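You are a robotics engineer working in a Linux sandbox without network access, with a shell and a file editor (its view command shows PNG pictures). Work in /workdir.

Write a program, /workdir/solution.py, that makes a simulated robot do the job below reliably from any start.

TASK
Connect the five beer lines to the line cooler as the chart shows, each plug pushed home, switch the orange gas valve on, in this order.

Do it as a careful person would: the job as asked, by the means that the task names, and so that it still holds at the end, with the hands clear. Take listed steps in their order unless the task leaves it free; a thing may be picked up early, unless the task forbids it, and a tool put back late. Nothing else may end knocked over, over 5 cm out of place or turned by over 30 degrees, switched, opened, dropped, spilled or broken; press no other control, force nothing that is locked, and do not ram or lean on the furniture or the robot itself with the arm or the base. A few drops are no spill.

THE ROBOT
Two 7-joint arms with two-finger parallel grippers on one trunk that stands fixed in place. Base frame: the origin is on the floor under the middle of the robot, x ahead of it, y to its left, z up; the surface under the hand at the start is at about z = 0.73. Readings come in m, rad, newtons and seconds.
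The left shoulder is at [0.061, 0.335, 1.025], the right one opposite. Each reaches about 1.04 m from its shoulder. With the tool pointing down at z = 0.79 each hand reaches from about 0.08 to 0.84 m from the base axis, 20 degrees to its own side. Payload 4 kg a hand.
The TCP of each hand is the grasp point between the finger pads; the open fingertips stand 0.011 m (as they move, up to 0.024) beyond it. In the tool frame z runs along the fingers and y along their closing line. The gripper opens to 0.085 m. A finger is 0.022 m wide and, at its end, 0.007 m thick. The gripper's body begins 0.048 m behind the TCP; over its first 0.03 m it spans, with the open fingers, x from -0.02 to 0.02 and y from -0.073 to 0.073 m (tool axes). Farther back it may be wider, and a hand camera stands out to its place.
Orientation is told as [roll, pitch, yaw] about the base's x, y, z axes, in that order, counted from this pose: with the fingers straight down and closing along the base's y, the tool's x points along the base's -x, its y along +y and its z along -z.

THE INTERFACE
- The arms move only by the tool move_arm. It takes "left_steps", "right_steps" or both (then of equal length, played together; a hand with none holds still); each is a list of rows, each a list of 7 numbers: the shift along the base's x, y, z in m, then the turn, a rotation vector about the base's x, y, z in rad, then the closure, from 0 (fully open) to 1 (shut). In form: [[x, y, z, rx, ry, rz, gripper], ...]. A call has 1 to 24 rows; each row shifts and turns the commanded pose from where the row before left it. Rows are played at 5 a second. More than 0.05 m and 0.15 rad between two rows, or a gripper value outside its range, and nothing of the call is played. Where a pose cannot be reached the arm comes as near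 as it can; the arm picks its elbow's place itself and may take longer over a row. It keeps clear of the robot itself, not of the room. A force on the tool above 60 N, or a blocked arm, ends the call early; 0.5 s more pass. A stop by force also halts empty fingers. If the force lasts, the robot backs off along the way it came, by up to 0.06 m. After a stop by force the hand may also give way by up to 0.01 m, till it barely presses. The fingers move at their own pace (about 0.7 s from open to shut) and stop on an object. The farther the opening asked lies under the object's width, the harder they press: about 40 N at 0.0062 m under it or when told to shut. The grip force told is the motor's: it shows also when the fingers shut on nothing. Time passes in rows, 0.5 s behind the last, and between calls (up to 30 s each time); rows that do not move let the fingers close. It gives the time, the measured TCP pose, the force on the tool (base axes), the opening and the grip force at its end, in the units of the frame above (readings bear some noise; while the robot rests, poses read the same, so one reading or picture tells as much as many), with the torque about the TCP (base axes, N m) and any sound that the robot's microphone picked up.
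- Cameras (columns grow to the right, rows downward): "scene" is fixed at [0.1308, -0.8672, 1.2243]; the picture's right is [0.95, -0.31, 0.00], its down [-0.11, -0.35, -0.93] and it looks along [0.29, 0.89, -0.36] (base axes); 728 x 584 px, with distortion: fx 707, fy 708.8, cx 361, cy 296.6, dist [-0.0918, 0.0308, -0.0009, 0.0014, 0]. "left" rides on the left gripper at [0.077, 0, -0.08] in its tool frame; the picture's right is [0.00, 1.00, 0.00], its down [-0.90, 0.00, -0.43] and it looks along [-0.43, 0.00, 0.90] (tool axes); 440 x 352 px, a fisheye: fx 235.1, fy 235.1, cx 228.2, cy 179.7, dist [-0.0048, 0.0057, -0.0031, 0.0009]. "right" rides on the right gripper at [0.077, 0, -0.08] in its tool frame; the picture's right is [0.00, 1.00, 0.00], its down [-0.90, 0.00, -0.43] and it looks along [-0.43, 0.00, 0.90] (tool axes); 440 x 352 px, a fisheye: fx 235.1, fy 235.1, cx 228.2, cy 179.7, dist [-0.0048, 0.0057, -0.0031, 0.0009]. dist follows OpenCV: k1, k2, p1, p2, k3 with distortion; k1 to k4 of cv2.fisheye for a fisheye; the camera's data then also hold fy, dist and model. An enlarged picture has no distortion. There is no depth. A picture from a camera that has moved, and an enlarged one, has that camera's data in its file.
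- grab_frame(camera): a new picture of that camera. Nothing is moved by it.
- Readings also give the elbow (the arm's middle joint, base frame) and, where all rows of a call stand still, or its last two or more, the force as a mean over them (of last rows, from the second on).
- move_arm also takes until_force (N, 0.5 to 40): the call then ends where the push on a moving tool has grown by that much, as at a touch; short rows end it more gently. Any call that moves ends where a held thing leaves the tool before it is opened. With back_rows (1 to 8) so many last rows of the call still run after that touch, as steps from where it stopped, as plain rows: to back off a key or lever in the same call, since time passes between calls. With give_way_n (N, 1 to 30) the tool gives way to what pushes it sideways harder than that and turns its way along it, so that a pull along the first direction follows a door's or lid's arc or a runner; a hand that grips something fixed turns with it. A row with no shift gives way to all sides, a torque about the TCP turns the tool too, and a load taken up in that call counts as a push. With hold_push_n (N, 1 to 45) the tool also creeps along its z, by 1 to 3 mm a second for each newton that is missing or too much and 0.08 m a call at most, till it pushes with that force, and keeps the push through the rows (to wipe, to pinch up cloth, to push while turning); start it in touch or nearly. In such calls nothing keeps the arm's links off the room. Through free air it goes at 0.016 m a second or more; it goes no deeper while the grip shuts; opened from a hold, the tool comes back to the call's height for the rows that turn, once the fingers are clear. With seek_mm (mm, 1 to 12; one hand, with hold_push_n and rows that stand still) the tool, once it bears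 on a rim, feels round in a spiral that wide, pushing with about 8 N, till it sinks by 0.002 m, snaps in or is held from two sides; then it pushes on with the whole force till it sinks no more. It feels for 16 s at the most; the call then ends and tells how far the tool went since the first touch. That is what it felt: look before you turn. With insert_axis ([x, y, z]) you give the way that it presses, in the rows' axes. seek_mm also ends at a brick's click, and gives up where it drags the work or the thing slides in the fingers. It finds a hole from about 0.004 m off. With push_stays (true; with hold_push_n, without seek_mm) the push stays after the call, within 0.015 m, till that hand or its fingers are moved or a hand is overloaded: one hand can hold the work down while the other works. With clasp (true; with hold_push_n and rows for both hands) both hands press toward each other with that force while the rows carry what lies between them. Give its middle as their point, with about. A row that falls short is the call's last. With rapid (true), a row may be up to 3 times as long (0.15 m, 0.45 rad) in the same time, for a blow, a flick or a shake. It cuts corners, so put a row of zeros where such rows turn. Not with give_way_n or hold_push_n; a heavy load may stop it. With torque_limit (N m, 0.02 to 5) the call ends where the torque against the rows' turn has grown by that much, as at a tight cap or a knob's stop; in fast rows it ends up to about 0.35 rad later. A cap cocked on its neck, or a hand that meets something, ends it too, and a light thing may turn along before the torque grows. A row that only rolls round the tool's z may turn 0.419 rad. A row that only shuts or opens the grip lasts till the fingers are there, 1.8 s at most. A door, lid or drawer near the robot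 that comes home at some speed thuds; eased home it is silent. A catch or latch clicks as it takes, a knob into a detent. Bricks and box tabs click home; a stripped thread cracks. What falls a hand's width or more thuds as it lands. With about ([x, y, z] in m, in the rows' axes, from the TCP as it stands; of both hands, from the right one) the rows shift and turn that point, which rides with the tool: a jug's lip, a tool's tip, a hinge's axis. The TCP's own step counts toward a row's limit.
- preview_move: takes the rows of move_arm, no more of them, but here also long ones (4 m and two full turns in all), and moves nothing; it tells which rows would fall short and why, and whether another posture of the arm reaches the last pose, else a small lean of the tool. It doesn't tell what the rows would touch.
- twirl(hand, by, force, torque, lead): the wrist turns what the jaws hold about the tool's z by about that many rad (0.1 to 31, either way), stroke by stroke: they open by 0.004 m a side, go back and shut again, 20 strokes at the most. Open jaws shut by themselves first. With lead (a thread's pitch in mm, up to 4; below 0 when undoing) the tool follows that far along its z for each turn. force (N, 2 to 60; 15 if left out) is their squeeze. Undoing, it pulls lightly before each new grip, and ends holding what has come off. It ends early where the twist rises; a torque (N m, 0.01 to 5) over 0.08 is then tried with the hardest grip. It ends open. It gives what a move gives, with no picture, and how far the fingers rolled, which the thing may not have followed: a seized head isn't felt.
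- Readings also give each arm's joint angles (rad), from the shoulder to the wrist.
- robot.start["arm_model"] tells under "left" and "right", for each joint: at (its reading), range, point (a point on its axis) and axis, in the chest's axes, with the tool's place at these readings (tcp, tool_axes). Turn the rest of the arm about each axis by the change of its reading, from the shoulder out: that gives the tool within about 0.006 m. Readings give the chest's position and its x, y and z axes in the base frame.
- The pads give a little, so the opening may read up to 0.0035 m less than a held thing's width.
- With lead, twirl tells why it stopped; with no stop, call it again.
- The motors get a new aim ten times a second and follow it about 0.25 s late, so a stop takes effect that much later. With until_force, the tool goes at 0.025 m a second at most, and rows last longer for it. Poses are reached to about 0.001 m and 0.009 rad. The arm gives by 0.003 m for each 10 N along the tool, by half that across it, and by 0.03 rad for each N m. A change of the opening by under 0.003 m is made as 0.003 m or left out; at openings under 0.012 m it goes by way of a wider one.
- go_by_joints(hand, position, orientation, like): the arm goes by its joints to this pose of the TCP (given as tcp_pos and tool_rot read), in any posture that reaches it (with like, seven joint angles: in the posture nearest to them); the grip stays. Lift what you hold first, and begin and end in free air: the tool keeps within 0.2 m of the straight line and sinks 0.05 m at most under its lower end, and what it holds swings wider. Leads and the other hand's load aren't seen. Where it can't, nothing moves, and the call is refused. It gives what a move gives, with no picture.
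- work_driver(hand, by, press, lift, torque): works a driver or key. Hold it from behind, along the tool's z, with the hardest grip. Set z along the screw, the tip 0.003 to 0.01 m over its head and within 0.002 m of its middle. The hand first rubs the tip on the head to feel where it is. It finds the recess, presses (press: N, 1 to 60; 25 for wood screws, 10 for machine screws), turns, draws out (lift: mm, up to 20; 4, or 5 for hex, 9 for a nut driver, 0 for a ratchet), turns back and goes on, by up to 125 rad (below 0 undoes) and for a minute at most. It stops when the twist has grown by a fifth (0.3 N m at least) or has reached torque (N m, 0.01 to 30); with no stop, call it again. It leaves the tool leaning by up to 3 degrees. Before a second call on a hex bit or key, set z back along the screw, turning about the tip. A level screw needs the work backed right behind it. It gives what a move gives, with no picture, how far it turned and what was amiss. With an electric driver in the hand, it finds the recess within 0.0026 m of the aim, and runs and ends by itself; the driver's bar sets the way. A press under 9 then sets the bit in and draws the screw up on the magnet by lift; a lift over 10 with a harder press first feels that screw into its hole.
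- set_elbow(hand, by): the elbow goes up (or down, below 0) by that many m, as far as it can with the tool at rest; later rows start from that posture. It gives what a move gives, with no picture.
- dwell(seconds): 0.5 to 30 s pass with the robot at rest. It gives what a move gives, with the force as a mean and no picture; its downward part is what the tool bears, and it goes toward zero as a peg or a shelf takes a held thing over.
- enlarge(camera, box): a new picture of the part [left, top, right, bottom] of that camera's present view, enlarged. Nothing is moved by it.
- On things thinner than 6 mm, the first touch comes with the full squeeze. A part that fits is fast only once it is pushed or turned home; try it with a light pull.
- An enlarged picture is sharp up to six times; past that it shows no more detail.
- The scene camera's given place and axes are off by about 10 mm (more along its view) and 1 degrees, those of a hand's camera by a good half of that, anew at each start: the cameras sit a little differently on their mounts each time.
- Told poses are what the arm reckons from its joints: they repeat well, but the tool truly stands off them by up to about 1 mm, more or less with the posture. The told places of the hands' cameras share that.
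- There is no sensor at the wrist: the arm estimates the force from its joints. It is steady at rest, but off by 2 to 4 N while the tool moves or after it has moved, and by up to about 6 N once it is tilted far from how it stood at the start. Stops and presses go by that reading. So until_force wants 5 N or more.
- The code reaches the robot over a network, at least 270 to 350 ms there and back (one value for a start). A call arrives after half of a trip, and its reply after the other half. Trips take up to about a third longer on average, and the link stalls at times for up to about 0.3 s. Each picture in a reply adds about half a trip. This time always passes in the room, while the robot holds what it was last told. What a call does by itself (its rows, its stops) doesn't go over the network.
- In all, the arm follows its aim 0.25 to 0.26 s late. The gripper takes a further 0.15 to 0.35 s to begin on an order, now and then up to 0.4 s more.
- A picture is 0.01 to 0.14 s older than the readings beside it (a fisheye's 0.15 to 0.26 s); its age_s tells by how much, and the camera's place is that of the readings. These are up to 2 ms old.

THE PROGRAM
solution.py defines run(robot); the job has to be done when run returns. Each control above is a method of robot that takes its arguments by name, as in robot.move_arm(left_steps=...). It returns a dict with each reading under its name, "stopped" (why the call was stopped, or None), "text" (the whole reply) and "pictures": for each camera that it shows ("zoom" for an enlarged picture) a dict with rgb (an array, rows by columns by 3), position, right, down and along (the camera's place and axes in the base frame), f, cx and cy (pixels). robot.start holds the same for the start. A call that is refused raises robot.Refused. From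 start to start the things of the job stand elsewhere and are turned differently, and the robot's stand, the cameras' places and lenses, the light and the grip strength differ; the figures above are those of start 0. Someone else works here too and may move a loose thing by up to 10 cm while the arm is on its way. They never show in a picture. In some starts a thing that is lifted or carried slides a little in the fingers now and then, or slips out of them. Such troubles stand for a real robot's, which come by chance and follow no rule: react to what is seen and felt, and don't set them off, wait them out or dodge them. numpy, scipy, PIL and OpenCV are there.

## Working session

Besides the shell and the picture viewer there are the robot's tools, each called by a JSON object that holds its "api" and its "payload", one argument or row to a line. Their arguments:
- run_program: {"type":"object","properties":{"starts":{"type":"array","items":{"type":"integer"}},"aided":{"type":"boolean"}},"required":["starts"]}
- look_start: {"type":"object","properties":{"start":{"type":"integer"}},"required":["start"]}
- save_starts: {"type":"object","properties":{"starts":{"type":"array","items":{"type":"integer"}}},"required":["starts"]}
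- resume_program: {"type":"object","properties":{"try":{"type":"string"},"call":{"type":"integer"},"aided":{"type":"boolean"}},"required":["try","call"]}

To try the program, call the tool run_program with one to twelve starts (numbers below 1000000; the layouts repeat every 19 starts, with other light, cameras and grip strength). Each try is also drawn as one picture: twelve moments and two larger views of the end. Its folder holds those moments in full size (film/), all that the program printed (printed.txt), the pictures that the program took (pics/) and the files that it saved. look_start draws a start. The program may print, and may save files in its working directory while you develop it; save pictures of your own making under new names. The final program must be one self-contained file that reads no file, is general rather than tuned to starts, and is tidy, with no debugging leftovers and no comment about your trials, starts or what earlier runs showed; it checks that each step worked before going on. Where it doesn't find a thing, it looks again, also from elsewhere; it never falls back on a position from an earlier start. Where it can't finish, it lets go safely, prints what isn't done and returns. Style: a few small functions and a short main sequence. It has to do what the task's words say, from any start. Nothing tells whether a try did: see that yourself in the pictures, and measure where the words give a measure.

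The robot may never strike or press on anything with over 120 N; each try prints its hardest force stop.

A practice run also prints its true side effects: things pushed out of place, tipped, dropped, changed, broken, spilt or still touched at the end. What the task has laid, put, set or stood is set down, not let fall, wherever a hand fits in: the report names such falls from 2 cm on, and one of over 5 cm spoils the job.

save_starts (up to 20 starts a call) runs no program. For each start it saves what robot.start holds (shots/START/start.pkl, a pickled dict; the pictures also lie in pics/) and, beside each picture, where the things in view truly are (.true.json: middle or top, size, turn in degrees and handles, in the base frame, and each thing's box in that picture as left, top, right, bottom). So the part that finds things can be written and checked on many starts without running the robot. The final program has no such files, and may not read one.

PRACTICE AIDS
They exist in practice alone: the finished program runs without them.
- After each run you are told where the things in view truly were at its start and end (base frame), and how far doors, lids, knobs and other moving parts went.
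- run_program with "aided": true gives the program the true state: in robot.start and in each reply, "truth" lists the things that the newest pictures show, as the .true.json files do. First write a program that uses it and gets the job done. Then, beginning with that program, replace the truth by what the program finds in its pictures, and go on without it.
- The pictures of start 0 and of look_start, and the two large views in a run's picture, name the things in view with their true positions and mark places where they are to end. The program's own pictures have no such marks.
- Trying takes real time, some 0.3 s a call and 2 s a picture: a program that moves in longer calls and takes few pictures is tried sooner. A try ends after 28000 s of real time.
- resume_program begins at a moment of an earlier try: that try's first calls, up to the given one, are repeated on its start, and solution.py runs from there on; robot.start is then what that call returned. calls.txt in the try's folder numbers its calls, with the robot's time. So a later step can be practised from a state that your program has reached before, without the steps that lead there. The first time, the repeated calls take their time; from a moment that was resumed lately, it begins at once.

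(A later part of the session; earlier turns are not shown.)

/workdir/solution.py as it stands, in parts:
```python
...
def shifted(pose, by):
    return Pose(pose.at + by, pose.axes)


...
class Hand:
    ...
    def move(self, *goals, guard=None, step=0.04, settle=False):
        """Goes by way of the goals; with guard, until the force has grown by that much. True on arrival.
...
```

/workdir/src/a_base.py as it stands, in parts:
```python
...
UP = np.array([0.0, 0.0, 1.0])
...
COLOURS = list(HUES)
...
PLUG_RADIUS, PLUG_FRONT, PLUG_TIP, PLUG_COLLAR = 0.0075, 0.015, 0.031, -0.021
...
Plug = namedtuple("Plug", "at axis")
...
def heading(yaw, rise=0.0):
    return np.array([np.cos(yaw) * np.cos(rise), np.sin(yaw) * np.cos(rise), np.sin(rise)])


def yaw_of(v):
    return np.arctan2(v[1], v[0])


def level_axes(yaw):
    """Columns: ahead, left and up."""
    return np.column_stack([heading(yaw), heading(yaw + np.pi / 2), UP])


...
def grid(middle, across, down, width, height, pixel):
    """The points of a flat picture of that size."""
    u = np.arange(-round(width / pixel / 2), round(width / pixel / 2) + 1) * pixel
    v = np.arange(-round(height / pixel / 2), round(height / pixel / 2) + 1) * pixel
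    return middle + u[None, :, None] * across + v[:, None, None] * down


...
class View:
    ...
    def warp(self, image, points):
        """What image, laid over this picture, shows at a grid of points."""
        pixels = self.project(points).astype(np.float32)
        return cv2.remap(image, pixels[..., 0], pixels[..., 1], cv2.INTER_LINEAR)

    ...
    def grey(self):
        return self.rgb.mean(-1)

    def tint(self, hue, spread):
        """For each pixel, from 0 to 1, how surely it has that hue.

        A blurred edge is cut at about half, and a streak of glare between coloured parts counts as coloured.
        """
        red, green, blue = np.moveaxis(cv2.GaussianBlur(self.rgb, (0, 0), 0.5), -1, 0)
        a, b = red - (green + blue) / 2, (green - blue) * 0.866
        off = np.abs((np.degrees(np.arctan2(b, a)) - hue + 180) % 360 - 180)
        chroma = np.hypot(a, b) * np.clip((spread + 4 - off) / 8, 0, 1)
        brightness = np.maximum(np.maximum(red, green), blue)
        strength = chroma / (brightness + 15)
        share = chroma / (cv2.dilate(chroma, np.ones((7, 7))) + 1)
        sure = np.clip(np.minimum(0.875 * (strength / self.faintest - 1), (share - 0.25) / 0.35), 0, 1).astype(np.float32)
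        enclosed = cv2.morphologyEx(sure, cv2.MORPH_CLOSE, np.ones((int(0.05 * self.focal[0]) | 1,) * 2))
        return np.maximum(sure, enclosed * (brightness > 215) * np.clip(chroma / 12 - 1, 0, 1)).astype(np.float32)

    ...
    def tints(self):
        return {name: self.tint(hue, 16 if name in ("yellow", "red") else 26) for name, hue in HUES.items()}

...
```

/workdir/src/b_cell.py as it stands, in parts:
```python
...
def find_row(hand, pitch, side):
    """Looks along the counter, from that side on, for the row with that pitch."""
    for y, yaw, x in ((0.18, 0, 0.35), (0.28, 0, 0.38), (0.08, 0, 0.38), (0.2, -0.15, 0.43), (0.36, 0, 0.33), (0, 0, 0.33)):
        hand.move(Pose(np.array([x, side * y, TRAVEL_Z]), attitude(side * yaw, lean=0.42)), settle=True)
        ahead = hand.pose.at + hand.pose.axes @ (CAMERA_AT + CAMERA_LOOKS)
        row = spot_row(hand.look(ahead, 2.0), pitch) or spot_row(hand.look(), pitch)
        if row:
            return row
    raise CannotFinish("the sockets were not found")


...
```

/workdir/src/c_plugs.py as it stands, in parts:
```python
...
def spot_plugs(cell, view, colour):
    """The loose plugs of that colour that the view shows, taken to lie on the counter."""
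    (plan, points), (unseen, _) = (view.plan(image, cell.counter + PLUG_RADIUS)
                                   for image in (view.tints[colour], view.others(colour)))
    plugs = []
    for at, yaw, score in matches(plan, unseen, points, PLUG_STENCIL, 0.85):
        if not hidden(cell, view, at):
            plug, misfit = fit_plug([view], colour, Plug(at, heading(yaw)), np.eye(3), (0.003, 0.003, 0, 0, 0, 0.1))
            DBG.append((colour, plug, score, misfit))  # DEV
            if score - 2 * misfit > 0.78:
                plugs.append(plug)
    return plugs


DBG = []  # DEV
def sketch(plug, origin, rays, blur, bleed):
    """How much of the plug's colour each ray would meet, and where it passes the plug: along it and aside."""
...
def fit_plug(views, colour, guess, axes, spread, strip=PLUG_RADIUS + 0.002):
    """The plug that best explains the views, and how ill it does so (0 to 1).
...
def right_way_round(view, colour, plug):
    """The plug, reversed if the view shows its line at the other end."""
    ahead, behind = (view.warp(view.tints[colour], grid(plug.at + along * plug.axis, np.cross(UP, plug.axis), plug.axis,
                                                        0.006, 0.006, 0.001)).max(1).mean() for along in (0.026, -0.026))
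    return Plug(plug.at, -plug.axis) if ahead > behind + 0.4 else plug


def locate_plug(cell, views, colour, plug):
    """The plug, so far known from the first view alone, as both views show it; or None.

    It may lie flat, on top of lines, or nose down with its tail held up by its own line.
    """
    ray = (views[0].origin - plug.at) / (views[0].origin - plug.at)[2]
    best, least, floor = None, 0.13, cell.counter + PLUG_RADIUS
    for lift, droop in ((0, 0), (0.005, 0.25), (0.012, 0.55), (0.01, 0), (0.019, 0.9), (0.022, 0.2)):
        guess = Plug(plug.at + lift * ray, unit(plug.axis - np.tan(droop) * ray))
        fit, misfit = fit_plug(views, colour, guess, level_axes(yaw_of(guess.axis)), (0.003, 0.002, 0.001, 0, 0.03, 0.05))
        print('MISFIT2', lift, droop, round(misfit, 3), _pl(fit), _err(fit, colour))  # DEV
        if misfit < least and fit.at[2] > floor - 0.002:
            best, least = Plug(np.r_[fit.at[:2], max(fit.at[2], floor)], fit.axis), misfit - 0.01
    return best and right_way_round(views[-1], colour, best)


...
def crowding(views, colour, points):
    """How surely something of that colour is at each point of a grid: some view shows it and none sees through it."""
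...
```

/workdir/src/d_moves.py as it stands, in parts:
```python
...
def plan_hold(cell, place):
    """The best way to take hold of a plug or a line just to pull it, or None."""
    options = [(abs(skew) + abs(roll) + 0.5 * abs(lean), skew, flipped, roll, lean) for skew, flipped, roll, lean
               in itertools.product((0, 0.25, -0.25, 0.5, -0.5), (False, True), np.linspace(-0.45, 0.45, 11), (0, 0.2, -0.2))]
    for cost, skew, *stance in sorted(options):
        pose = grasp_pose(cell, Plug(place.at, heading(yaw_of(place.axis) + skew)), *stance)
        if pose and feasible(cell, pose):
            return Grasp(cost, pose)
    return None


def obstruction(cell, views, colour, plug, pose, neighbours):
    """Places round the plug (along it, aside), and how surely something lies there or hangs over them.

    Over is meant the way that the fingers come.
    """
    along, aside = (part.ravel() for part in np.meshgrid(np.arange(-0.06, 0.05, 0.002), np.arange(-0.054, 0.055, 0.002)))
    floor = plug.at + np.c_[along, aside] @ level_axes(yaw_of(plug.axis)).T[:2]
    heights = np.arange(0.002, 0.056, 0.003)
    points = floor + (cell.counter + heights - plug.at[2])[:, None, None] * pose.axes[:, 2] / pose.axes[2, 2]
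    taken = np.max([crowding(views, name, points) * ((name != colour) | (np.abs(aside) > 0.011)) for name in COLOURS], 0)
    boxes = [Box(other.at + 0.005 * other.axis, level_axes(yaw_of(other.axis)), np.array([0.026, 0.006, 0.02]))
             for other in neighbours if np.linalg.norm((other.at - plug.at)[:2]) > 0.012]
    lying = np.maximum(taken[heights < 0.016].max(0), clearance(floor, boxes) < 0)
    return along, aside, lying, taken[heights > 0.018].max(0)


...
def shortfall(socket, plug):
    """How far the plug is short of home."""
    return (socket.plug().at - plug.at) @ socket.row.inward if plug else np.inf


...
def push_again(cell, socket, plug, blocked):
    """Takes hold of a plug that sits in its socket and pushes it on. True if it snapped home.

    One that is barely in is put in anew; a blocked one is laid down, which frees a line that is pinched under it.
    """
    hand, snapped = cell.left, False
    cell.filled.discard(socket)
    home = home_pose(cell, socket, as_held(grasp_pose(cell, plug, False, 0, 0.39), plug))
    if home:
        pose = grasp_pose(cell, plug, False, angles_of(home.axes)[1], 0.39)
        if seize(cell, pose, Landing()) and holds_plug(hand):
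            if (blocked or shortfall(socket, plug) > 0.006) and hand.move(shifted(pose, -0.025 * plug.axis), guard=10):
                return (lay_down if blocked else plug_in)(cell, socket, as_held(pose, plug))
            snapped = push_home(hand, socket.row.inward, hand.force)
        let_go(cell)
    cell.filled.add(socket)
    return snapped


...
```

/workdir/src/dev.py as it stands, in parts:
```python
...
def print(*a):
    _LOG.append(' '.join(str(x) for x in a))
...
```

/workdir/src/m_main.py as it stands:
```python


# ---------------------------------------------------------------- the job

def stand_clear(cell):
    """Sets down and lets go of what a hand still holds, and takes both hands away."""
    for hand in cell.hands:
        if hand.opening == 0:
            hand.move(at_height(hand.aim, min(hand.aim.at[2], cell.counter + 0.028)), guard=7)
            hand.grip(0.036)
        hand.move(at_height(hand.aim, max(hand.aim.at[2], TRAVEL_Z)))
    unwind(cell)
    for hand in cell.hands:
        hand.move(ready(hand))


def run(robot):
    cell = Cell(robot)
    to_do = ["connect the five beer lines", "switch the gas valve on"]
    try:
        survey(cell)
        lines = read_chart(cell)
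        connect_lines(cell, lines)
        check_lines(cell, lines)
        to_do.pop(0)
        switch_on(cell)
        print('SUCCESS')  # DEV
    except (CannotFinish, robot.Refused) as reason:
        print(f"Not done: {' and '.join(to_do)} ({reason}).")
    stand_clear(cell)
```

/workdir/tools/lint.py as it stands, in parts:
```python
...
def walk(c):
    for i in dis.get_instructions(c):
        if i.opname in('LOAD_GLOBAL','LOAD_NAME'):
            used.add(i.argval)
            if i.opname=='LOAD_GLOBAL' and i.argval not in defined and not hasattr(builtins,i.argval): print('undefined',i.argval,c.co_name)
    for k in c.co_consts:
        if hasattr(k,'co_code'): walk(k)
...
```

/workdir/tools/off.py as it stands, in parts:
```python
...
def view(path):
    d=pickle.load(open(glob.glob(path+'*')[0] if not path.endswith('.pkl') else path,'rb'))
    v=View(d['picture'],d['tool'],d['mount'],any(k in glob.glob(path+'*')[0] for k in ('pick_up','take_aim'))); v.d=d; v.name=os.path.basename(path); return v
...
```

```bash
cd /workdir; cat > /tmp/t_rev.py <<'E'
import sys; sys.path.insert(0,'/workdir/tools')
from off import *
v=view('runs/026_start66/v069')
plug=Plug(np.array([0.3057,0.1724,0.7375]),heading(np.radians(-71),np.radians(-1.1)))
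for along in np.arange(-0.036,0.037,0.002):
    g=grid(plug.at+along*plug.axis,np.cross(UP,plug.axis),plug.axis,0.006,0.001,0.001)
    print(round(along,3), np.round(v.warp(v.tints['purple'],g).max(1).mean(),2), np.round(v.warp(v.grey(),g).mean()))
print(right_way_round(v,'purple',plug))
print(v.origin-plug.at)
E
python3 /tmp/t_rev.py
```

```text
-0.036 0.0 75.0
-0.034 0.0 64.0
-0.032 0.0 58.0
-0.03 0.0 52.0
-0.028 0.0 75.0
-0.026 0.0 129.0
-0.024 0.0 136.0
-0.022 0.0 138.0
-0.02 0.0 138.0
-0.018 0.0 139.0
-0.016 0.0 140.0
-0.014 0.0 139.0
-0.012 0.0 130.0
-0.01 0.71 69.0
-0.008 1.0 75.0
-0.006 1.0 109.0
-0.004 1.0 117.0
-0.002 1.0 117.0
0.0 1.0 118.0
0.002 1.0 119.0
0.004 1.0 119.0
0.006 1.0 120.0
0.008 1.0 120.0
0.01 1.0 120.0
0.012 1.0 122.0
0.014 1.0 122.0
0.016 1.0 123.0
0.018 1.0 123.0
0.02 1.0 123.0
0.022 1.0 127.0
0.024 0.0 156.0
0.026 0.0 156.0
0.028 0.06 131.0
0.03 1.0 96.0
0.032 1.0 97.0
0.034 1.0 98.0
0.036 1.0 98.0
Plug(at=array([0.3057, 0.1724, 0.7375]), axis=array([ 0.3255, -0.9453, -0.0192]))
[-0.0355  0.1244  0.1445]
```

```bash
cd /workdir; nproc; cat > /tmp/t_rev2.py <<'E'
import sys,re; sys.path.insert(0,'/workdir/tools')
from off import *
from multiprocessing import Pool
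def cases():
    for run in sorted(glob.glob('/workdir/runs/02[2-6]_*')):
        if not os.path.exists(run+'/log.txt'): continue
        L=open(run+'/log.txt').read().split('\n'); pics=[]
        for l in L:
            m=re.match(r'  PIC (\S+)',l)
            if m: pics.append(m.group(1))
            m=re.match(r'  close_in -> \[(.*?)\] yaw (\S+) rise (\S+) err \[(.*?)\]',l)
            if m and len(pics)>1:
                at=np.array(m.group(1).split(),float); ax=heading(np.radians(float(m.group(2))),np.radians(float(m.group(3))))
                yield run,pics[-2],pics[-1],at,ax,np.array(m.group(4).split(),float),colour
            m=re.match(r'=== (SOCKET|AMISS) (\S+)',l)
            if m: colour=m.group(2)
def one(c):
    run,a,b,at,ax,err,colour=c
    try: vs=[view(f'{run}/{n}.pkl') for n in (a,b)]
    except Exception as e: return None
    out=[]
    for s in (1,-1):
        g=Plug(at,s*ax)
        f,mis=fit_plug(vs[1:],colour,g,level_axes(yaw_of(g.axis)),(0.003,0.002,0.0,0,0.0,0.05))
        v=vs[1]
        sh=[v.warp(v.tints[colour],grid(f.at+al*f.axis,np.cross(UP,f.axis),f.axis,0.006,w,0.001)).max(1).mean() for al,w in ((0.026,.006),(-0.026,.006),(0.03,.014),(-0.03,.014))]
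        out+= [mis,*sh]
    return os.path.basename(run),b,colour,err@ax,np.array(out)
if __name__=='__main__':
    cs=list(cases()); print(len(cs))
    with Pool(4) as p: R=[r for r in p.map(one,cs) if r]
    pickle.dump(R,open('/tmp/rev.pkl','wb'))
    for r in sorted(R,key=lambda r:r[4][5]-r[4][0])[:25]: print(r[:3],round(r[3],1),np.round(r[4],2))
    print()
    for r in sorted(R,key=lambda r:r[4][4]-r[4][3])[:25]: print(r[:3],round(r[3],1),np.round(r[4],2))
E
time python3 /tmp/t_rev2.py
```

```text
2
383
('024_start43', 'v074_close_in', 'blue') 9.4 [0.09 1.   0.   1.   0.   0.02 0.   1.   0.   1.  ]
('022_start5', 'v110_close_in', 'blue') 8.4 [0.1  0.99 0.   1.   0.   0.04 0.   1.   0.   1.  ]
('026_start66', 'v069_close_in', 'purple') 9.0 [0.1  0.23 0.   0.64 0.   0.06 0.   0.38 0.   0.71]
('024_start40', 'v039_close_in', 'green') 0.0 [0.06 0.22 0.53 0.1  0.49 0.04 0.59 0.13 0.47 0.06]
('024_start51', 'v048_close_in', 'yellow') -0.3 [0.12 0.94 1.   0.44 1.   0.14 1.   0.79 1.   0.37]
('022_start5', 'v145_close_in', 'blue') 0.5 [0.07 0.   0.44 0.   0.21 0.09 0.43 0.   0.2  0.  ]
('026_start68', 'v034_close_in', 'green') 0.2 [0.06 0.   0.29 0.   0.46 0.09 0.57 0.   0.47 0.  ]
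('026_start68', 'v048_close_in', 'blue') 0.5 [0.03 0.   0.59 0.   0.61 0.07 0.77 0.   0.6  0.  ]
('022_start9', 'v074_close_in', 'purple') -3.7 [0.03 0.13 0.14 0.06 0.58 0.07 0.08 0.03 0.56 0.01]
('022_start11', 'v061_close_in', 'blue') 0.4 [0.1  0.81 1.   0.59 1.   0.15 1.   0.89 1.   0.59]
('025_start43', 'v033_close_in', 'blue') 0.1 [0.04 0.   0.72 0.   0.34 0.08 0.73 0.   0.34 0.  ]
('026_start68', 'v071_close_in', 'purple') -0.6 [0.06 0.44 0.26 0.21 0.23 0.11 0.53 0.18 0.31 0.08]
('024_start47', 'v073_close_in', 'purple') -0.5 [0.06 0.   1.   0.   1.   0.1  1.   0.   1.   0.  ]
('026_start59', 'v058_close_in', 'blue') 0.7 [0.04 0.18 0.   0.08 0.46 0.09 0.14 0.07 0.47 0.03]
('026_start57', 'v030_close_in', 'green') -0.0 [0.05 0.13 0.43 0.06 0.47 0.1  0.57 0.   0.47 0.  ]
('026_start71', 'v036_close_in', 'green') -1.4 [0.04 0.29 1.   0.14 0.96 0.09 1.   0.16 0.99 0.07]
('026_start72', 'v045_close_in', 'blue') 1.1 [0.03 0.14 0.41 0.07 0.73 0.08 0.29 0.04 0.67 0.02]
('026_start67', 'v030_close_in', 'green') 1.5 [0.04 0.17 0.37 0.08 0.71 0.1  0.27 0.07 0.66 0.03]
('024_start49', 'v030_close_in', 'green') 0.7 [0.05 0.02 1.   0.01 1.   0.12 1.   0.   1.   0.  ]
('026_start68', 'v030_close_in', 'green') 0.0 [0.06 0.01 1.   0.   1.   0.12 1.   0.   1.   0.  ]
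('024_start48', 'v030_close_in', 'green') -0.2 [0.04 0.16 0.57 0.07 0.8  0.1  0.55 0.09 0.79 0.04]
('026_start67', 'v042_close_in', 'yellow') 1.2 [0.03 0.01 1.   0.01 1.   0.1  1.   0.   1.   0.  ]
('026_start59', 'v067_close_in', 'purple') -0.6 [0.14 0.21 1.   0.1  1.   0.21 1.   0.   1.   0.  ]
('024_start39', 'v074_close_in', 'blue') 0.4 [0.03 0.01 1.   0.   1.   0.1  1.   0.   1.   0.  ]
('024_start40', 'v037_close_in', 'green') 0.1 [0.03 0.08 1.   0.04 1.   0.1  0.97 0.01 0.99 0.01]

('024_start43', 'v074_close_in', 'blue') 9.4 [0.09 1.   0.   1.   0.   0.02 0.   1.   0.   1.  ]
('022_start5', 'v110_close_in', 'blue') 8.4 [0.1  0.99 0.   1.   0.   0.04 0.   1.   0.   1.  ]
('026_start66', 'v069_close_in', 'purple') 9.0 [0.1  0.23 0.   0.64 0.   0.06 0.   0.38 0.   0.71]
('026_start68', 'v064_close_in', 'purple') -1.9 [0.17 1.   1.   1.   1.   0.29 0.76 1.   0.47 1.  ]
('026_start68', 'v071_close_in', 'purple') -0.6 [0.06 0.44 0.26 0.21 0.23 0.11 0.53 0.18 0.31 0.08]
('026_start66', 'v074_close_in', 'purple') -0.9 [0.06 1.   1.   0.71 0.81 0.15 1.   1.   0.97 0.51]
('022_start5', 'v145_close_in', 'blue') 0.5 [0.07 0.   0.44 0.   0.21 0.09 0.43 0.   0.2  0.  ]
('025_start43', 'v033_close_in', 'blue') 0.1 [0.04 0.   0.72 0.   0.34 0.08 0.73 0.   0.34 0.  ]
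('026_start59', 'v058_close_in', 'blue') 0.7 [0.04 0.18 0.   0.08 0.46 0.09 0.14 0.07 0.47 0.03]
('024_start40', 'v039_close_in', 'green') 0.0 [0.06 0.22 0.53 0.1  0.49 0.04 0.59 0.13 0.47 0.06]
('022_start5', 'v149_close_in', 'blue') 0.2 [0.05 0.19 1.   0.09 0.48 0.15 1.   0.11 0.51 0.05]
('026_start57', 'v030_close_in', 'green') -0.0 [0.05 0.13 0.43 0.06 0.47 0.1  0.57 0.   0.47 0.  ]
('022_start11', 'v061_close_in', 'blue') 0.4 [0.1  0.81 1.   0.59 1.   0.15 1.   0.89 1.   0.59]
('022_start17', 'v034_close_in', 'green') 0.3 [0.05 1.   1.   0.59 1.   0.13 1.   0.91 1.   0.42]
('022_start7', 'v047_close_in', 'yellow') 1.3 [0.04 1.   1.   0.57 1.   0.12 1.   0.91 1.   0.43]
('022_start18', 'v061_close_in', 'purple') -0.2 [0.04 1.   1.   0.57 1.   0.12 1.   0.88 1.   0.41]
('026_start68', 'v034_close_in', 'green') 0.2 [0.06 0.   0.29 0.   0.46 0.09 0.57 0.   0.47 0.  ]
('022_start9', 'v074_close_in', 'purple') -3.7 [0.03 0.13 0.14 0.06 0.58 0.07 0.08 0.03 0.56 0.01]
('024_start51', 'v048_close_in', 'yellow') -0.3 [0.12 0.94 1.   0.44 1.   0.14 1.   0.79 1.   0.37]
('024_start47', 'v065_close_in', 'purple') 0.5 [0.05 0.22 1.   0.1  0.67 0.12 1.   0.09 0.73 0.04]
('026_start68', 'v048_close_in', 'blue') 0.5 [0.03 0.   0.59 0.   0.61 0.07 0.77 0.   0.6  0.  ]
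('024_start42', 'v036_close_in', 'green') -0.7 [0.04 0.81 1.   0.38 1.   0.12 1.   0.54 1.   0.25]
('026_start67', 'v030_close_in', 'green') 1.5 [0.04 0.17 0.37 0.08 0.71 0.1  0.27 0.07 0.66 0.03]
('026_start72', 'v045_close_in', 'blue') 1.1 [0.03 0.14 0.41 0.07 0.73 0.08 0.29 0.04 0.67 0.02]
('024_start43', 'v060_close_in', 'purple') 0.8 [0.05 0.72 1.   0.34 1.   0.12 1.   0.47 1.   0.22]
real	3m53.634s
user	7m40.750s
sys	0m2.656s
```

```bash
cd /workdir; python3 - <<'E'
p='src/c_plugs.py'; s=open(p).read()
old=s[s.index('    ahead, behind = (view.warp(view.tints[colour], grid(plug.at + along * plug.axis'):s.index('    return Plug(plug.at, -plug.axis) if ahead')]
new='''    strips = [grid(plug.at + along * plug.axis, np.cross(UP, plug.axis), plug.axis, 0.006, 0.014, 0.001)
              for along in (0.03, -0.03)]
    ahead, behind = (view.warp(view.tints[colour], strip).max(1).mean() for strip in strips)
'''
s=s.replace(old,new)
s=s.replace("            DBG.append((colour, plug, score, misfit))  # DEV\n","").replace("DBG = []  # DEV\n","")
open(p,'w').write(s)
E
cat > src/final.sh <<'E'
cd /workdir/src; cat a_base.py b_cell.py c_plugs.py d_moves.py e_valve.py m_main.py | grep -v '# DEV$' > ../solution.py; python3 -c "import ast;ast.parse(open('/workdir/solution.py').read())"
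E
sh src/final.sh; cat tools/lint.py; python3 tools/lint.py; wc solution.py; awk 'length>120{print FILENAME": "FNR": "length}' solution.py; python3 -m pyflakes solution.py 2>&1 | head; grep -n "print" solution.py
```

```text
import sys,dis,builtins,ast,re
p=sys.argv[1] if len(sys.argv)>1 else '/workdir/solution.py'
src=open(p).read(); code=compile(src,p,'exec')
defined={i.argval for i in dis.get_instructions(code) if i.opname in('STORE_NAME','STORE_GLOBAL')}; used=set()
def walk(c):
    for i in dis.get_instructions(c):
        if i.opname in('LOAD_GLOBAL','LOAD_NAME'):
            used.add(i.argval)
            if i.opname=='LOAD_GLOBAL' and i.argval not in defined and not hasattr(builtins,i.argval): print('undefined',i.argval,c.co_name)
    for k in c.co_consts:
        if hasattr(k,'co_code'): walk(k)
walk(code); print('unused',sorted(x for x in defined-used if not x.startswith('_')))
unused ['run']
 1587  9605 77665 solution.py
solution.py: 201: 122
solution.py: 518: 124
solution.py: 789: 122
solution.py: 931: 126
solution.py: 944: 121
solution.py: 948: 121
solution.py: 1354: 121
python3.13: No module named pyflakes
1586:        print(f"Not done: {' and '.join(to_do)} ({reason}).")
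```

```bash
cd /workdir; python3 - <<'E'
def sub(p,a,b):
    s=open('src/'+p).read(); assert s.count(a)==1,(p,a); open('src/'+p,'w').write(s.replace(a,b))
sub('a_base.py','''        sure = np.clip(np.minimum(0.875 * (strength / self.faintest - 1), (share - 0.25) / 0.35), 0, 1).astype(np.float32)
''','''        sure = np.minimum(0.875 * (strength / self.faintest - 1), (share - 0.25) / 0.35).clip(0, 1).astype(np.float32)
''')
sub('b_cell.py','''    for y, yaw, x in ((0.18, 0, 0.35), (0.28, 0, 0.38), (0.08, 0, 0.38), (0.2, -0.15, 0.43), (0.36, 0, 0.33), (0, 0, 0.33)):
''','''    stands = ((0.18, 0, 0.35), (0.28, 0, 0.38), (0.08, 0, 0.38), (0.2, -0.15, 0.43), (0.36, 0, 0.33), (0, 0, 0.33))
    for y, yaw, x in stands:
''')
sub('c_plugs.py','''        fit, misfit = fit_plug(views, colour, guess, level_axes(yaw_of(guess.axis)), (0.003, 0.002, 0.001, 0, 0.03, 0.05))
''','''        fit, misfit = fit_plug(views, colour, guess, level_axes(yaw_of(guess.axis)), spread)
''')
sub('c_plugs.py','''    best, least, floor = None, 0.13, cell.counter + PLUG_RADIUS
''','''    best, least, floor, spread = None, 0.13, cell.counter + PLUG_RADIUS, (0.003, 0.002, 0.001, 0, 0.03, 0.05)
''')
sub('d_moves.py','''    options = [(abs(skew) + abs(roll) + 0.5 * abs(lean), skew, flipped, roll, lean) for skew, flipped, roll, lean
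               in itertools.product((0, 0.25, -0.25, 0.5, -0.5), (False, True), np.linspace(-0.45, 0.45, 11), (0, 0.2, -0.2))]
''','''    skews, rolls = (0, 0.25, -0.25, 0.5, -0.5), np.linspace(-0.45, 0.45, 11)
    options = [(abs(skew) + abs(roll) + 0.5 * abs(lean), skew, flipped, roll, lean) for skew, flipped, roll, lean
               in itertools.product(skews, (False, True), rolls, (0, 0.2, -0.2))]
''')
sub('d_moves.py','''    along, aside = (part.ravel() for part in np.meshgrid(np.arange(-0.06, 0.05, 0.002), np.arange(-0.054, 0.055, 0.002)))
''','''    along, aside = map(np.ravel, np.meshgrid(np.arange(-0.06, 0.05, 0.002), np.arange(-0.054, 0.055, 0.002)))
''')
sub('d_moves.py','''    taken = np.max([crowding(views, name, points) * ((name != colour) | (np.abs(aside) > 0.011)) for name in COLOURS], 0)
''','''    off_plug = np.abs(aside) > 0.011
    taken = np.max([crowding(views, name, points) * (off_plug | (name != colour)) for name in COLOURS], 0)
''')
E
sh src/final.sh; python3 tools/lint.py; awk 'length>120{print FILENAME": "FNR": "length}' solution.py
python3 - <<'E'
import ast
t=ast.parse(open('/workdir/solution.py').read())
for f in ast.walk(t):
    if isinstance(f,ast.FunctionDef):
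        st={n.id for n in ast.walk(f) if isinstance(n,ast.Name) and isinstance(n.ctx,ast.Store)}|{a.arg for a in f.args.args}
        ld={n.id for n in ast.walk(f) if isinstance(n,ast.Name) and isinstance(n.ctx,ast.Load)}
        u=[x for x in st-ld if x not in('_','self')]
        if u: print(f.name,u)
E
grep -n -i "truth\|open(\|pickle\|debug\|trial" solution.py; grep -n "#" solution.py | grep -v -- "-----"; cp -r src src_v027; cp solution.py final_v027.py
```

```text
unused ['run']
solution.py: 1357: 121
20:# The things of the job. A plug is measured from the middle of its coloured body.
28:# The robot, in tool axes.
38:# Handling: the place of the pads along a plug, openings around it, and where it is carried and staged.
689:# Colour on a plug's body and line; none beside them, on its tip or on its collar.
```

```bash
cd /workdir; sed -n 1357p solution.py; python3 - <<'E'
def sub(p,a,b):
    s=open('src/'+p).read(); assert s.count(a)==1,(p,a); open('src/'+p,'w').write(s.replace(a,b))
sub('d_moves.py','''            if (blocked or shortfall(socket, plug) > 0.006) and hand.move(shifted(pose, -0.025 * plug.axis), guard=10):
''','''            barely_in = shortfall(socket, plug) > 0.006
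            if (blocked or barely_in) and hand.move(shifted(pose, -0.025 * plug.axis), guard=10):
''')
E
sh src/final.sh;  awk 'length>120{print FILENAME": "FNR": "length; print}' solution.py
```

```text
    plug, misfit = fit_plug(views[-1:], socket.colour, socket.plug(), axes, (0.004, 0.001, 0.0002, 0, 0.01, 0.01), 0.005)
solution.py: 1357: 121
    plug, misfit = fit_plug(views[-1:], socket.colour, socket.plug(), axes, (0.004, 0.001, 0.0002, 0, 0.01, 0.01), 0.005)
```

```bash
cd /workdir; python3 - <<'E'
def sub(p,a,b):
    s=open('src/'+p).read(); assert s.count(a)==1,(p,a); open('src/'+p,'w').write(s.replace(a,b))
sub('d_moves.py','''    plug, misfit = fit_plug(views[-1:], socket.colour, socket.plug(), axes, (0.004, 0.001, 0.0002, 0, 0.01, 0.01), 0.005)
''','''    spread = (0.004, 0.001, 0.0002, 0, 0.01, 0.01)
    plug, misfit = fit_plug(views[-1:], socket.colour, socket.plug(), axes, spread, 0.005)
''')
E
sh src/final.sh; python3 tools/lint.py; awk 'length>120{print FILENAME": "FNR": "length; print}' solution.py; rm -r src_v027; cp -r src src_v027; cp solution.py final_v027.py; python3 /tmp/t_rev.py | tail -2; df -h /workdir | tail -1; python3 -c "print([(s,s%19) for s in range(95,114)])"
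```

```text
unused ['run']
Plug(at=array([0.3057, 0.1724, 0.7375]), axis=array([-0.3255,  0.9453,  0.0192]))
[-0.0355  0.1244  0.1445]
/dev/vda        252G  6.4G   75G   8% /
[(95, 0), (96, 1), (97, 2), (98, 3), (99, 4), (100, 5), (101, 6), (102, 7), (103, 8), (104, 9), (105, 10), (106, 11), (107, 12), (108, 13), (109, 14), (110, 15), (111, 16), (112, 17), (113, 18)]
```

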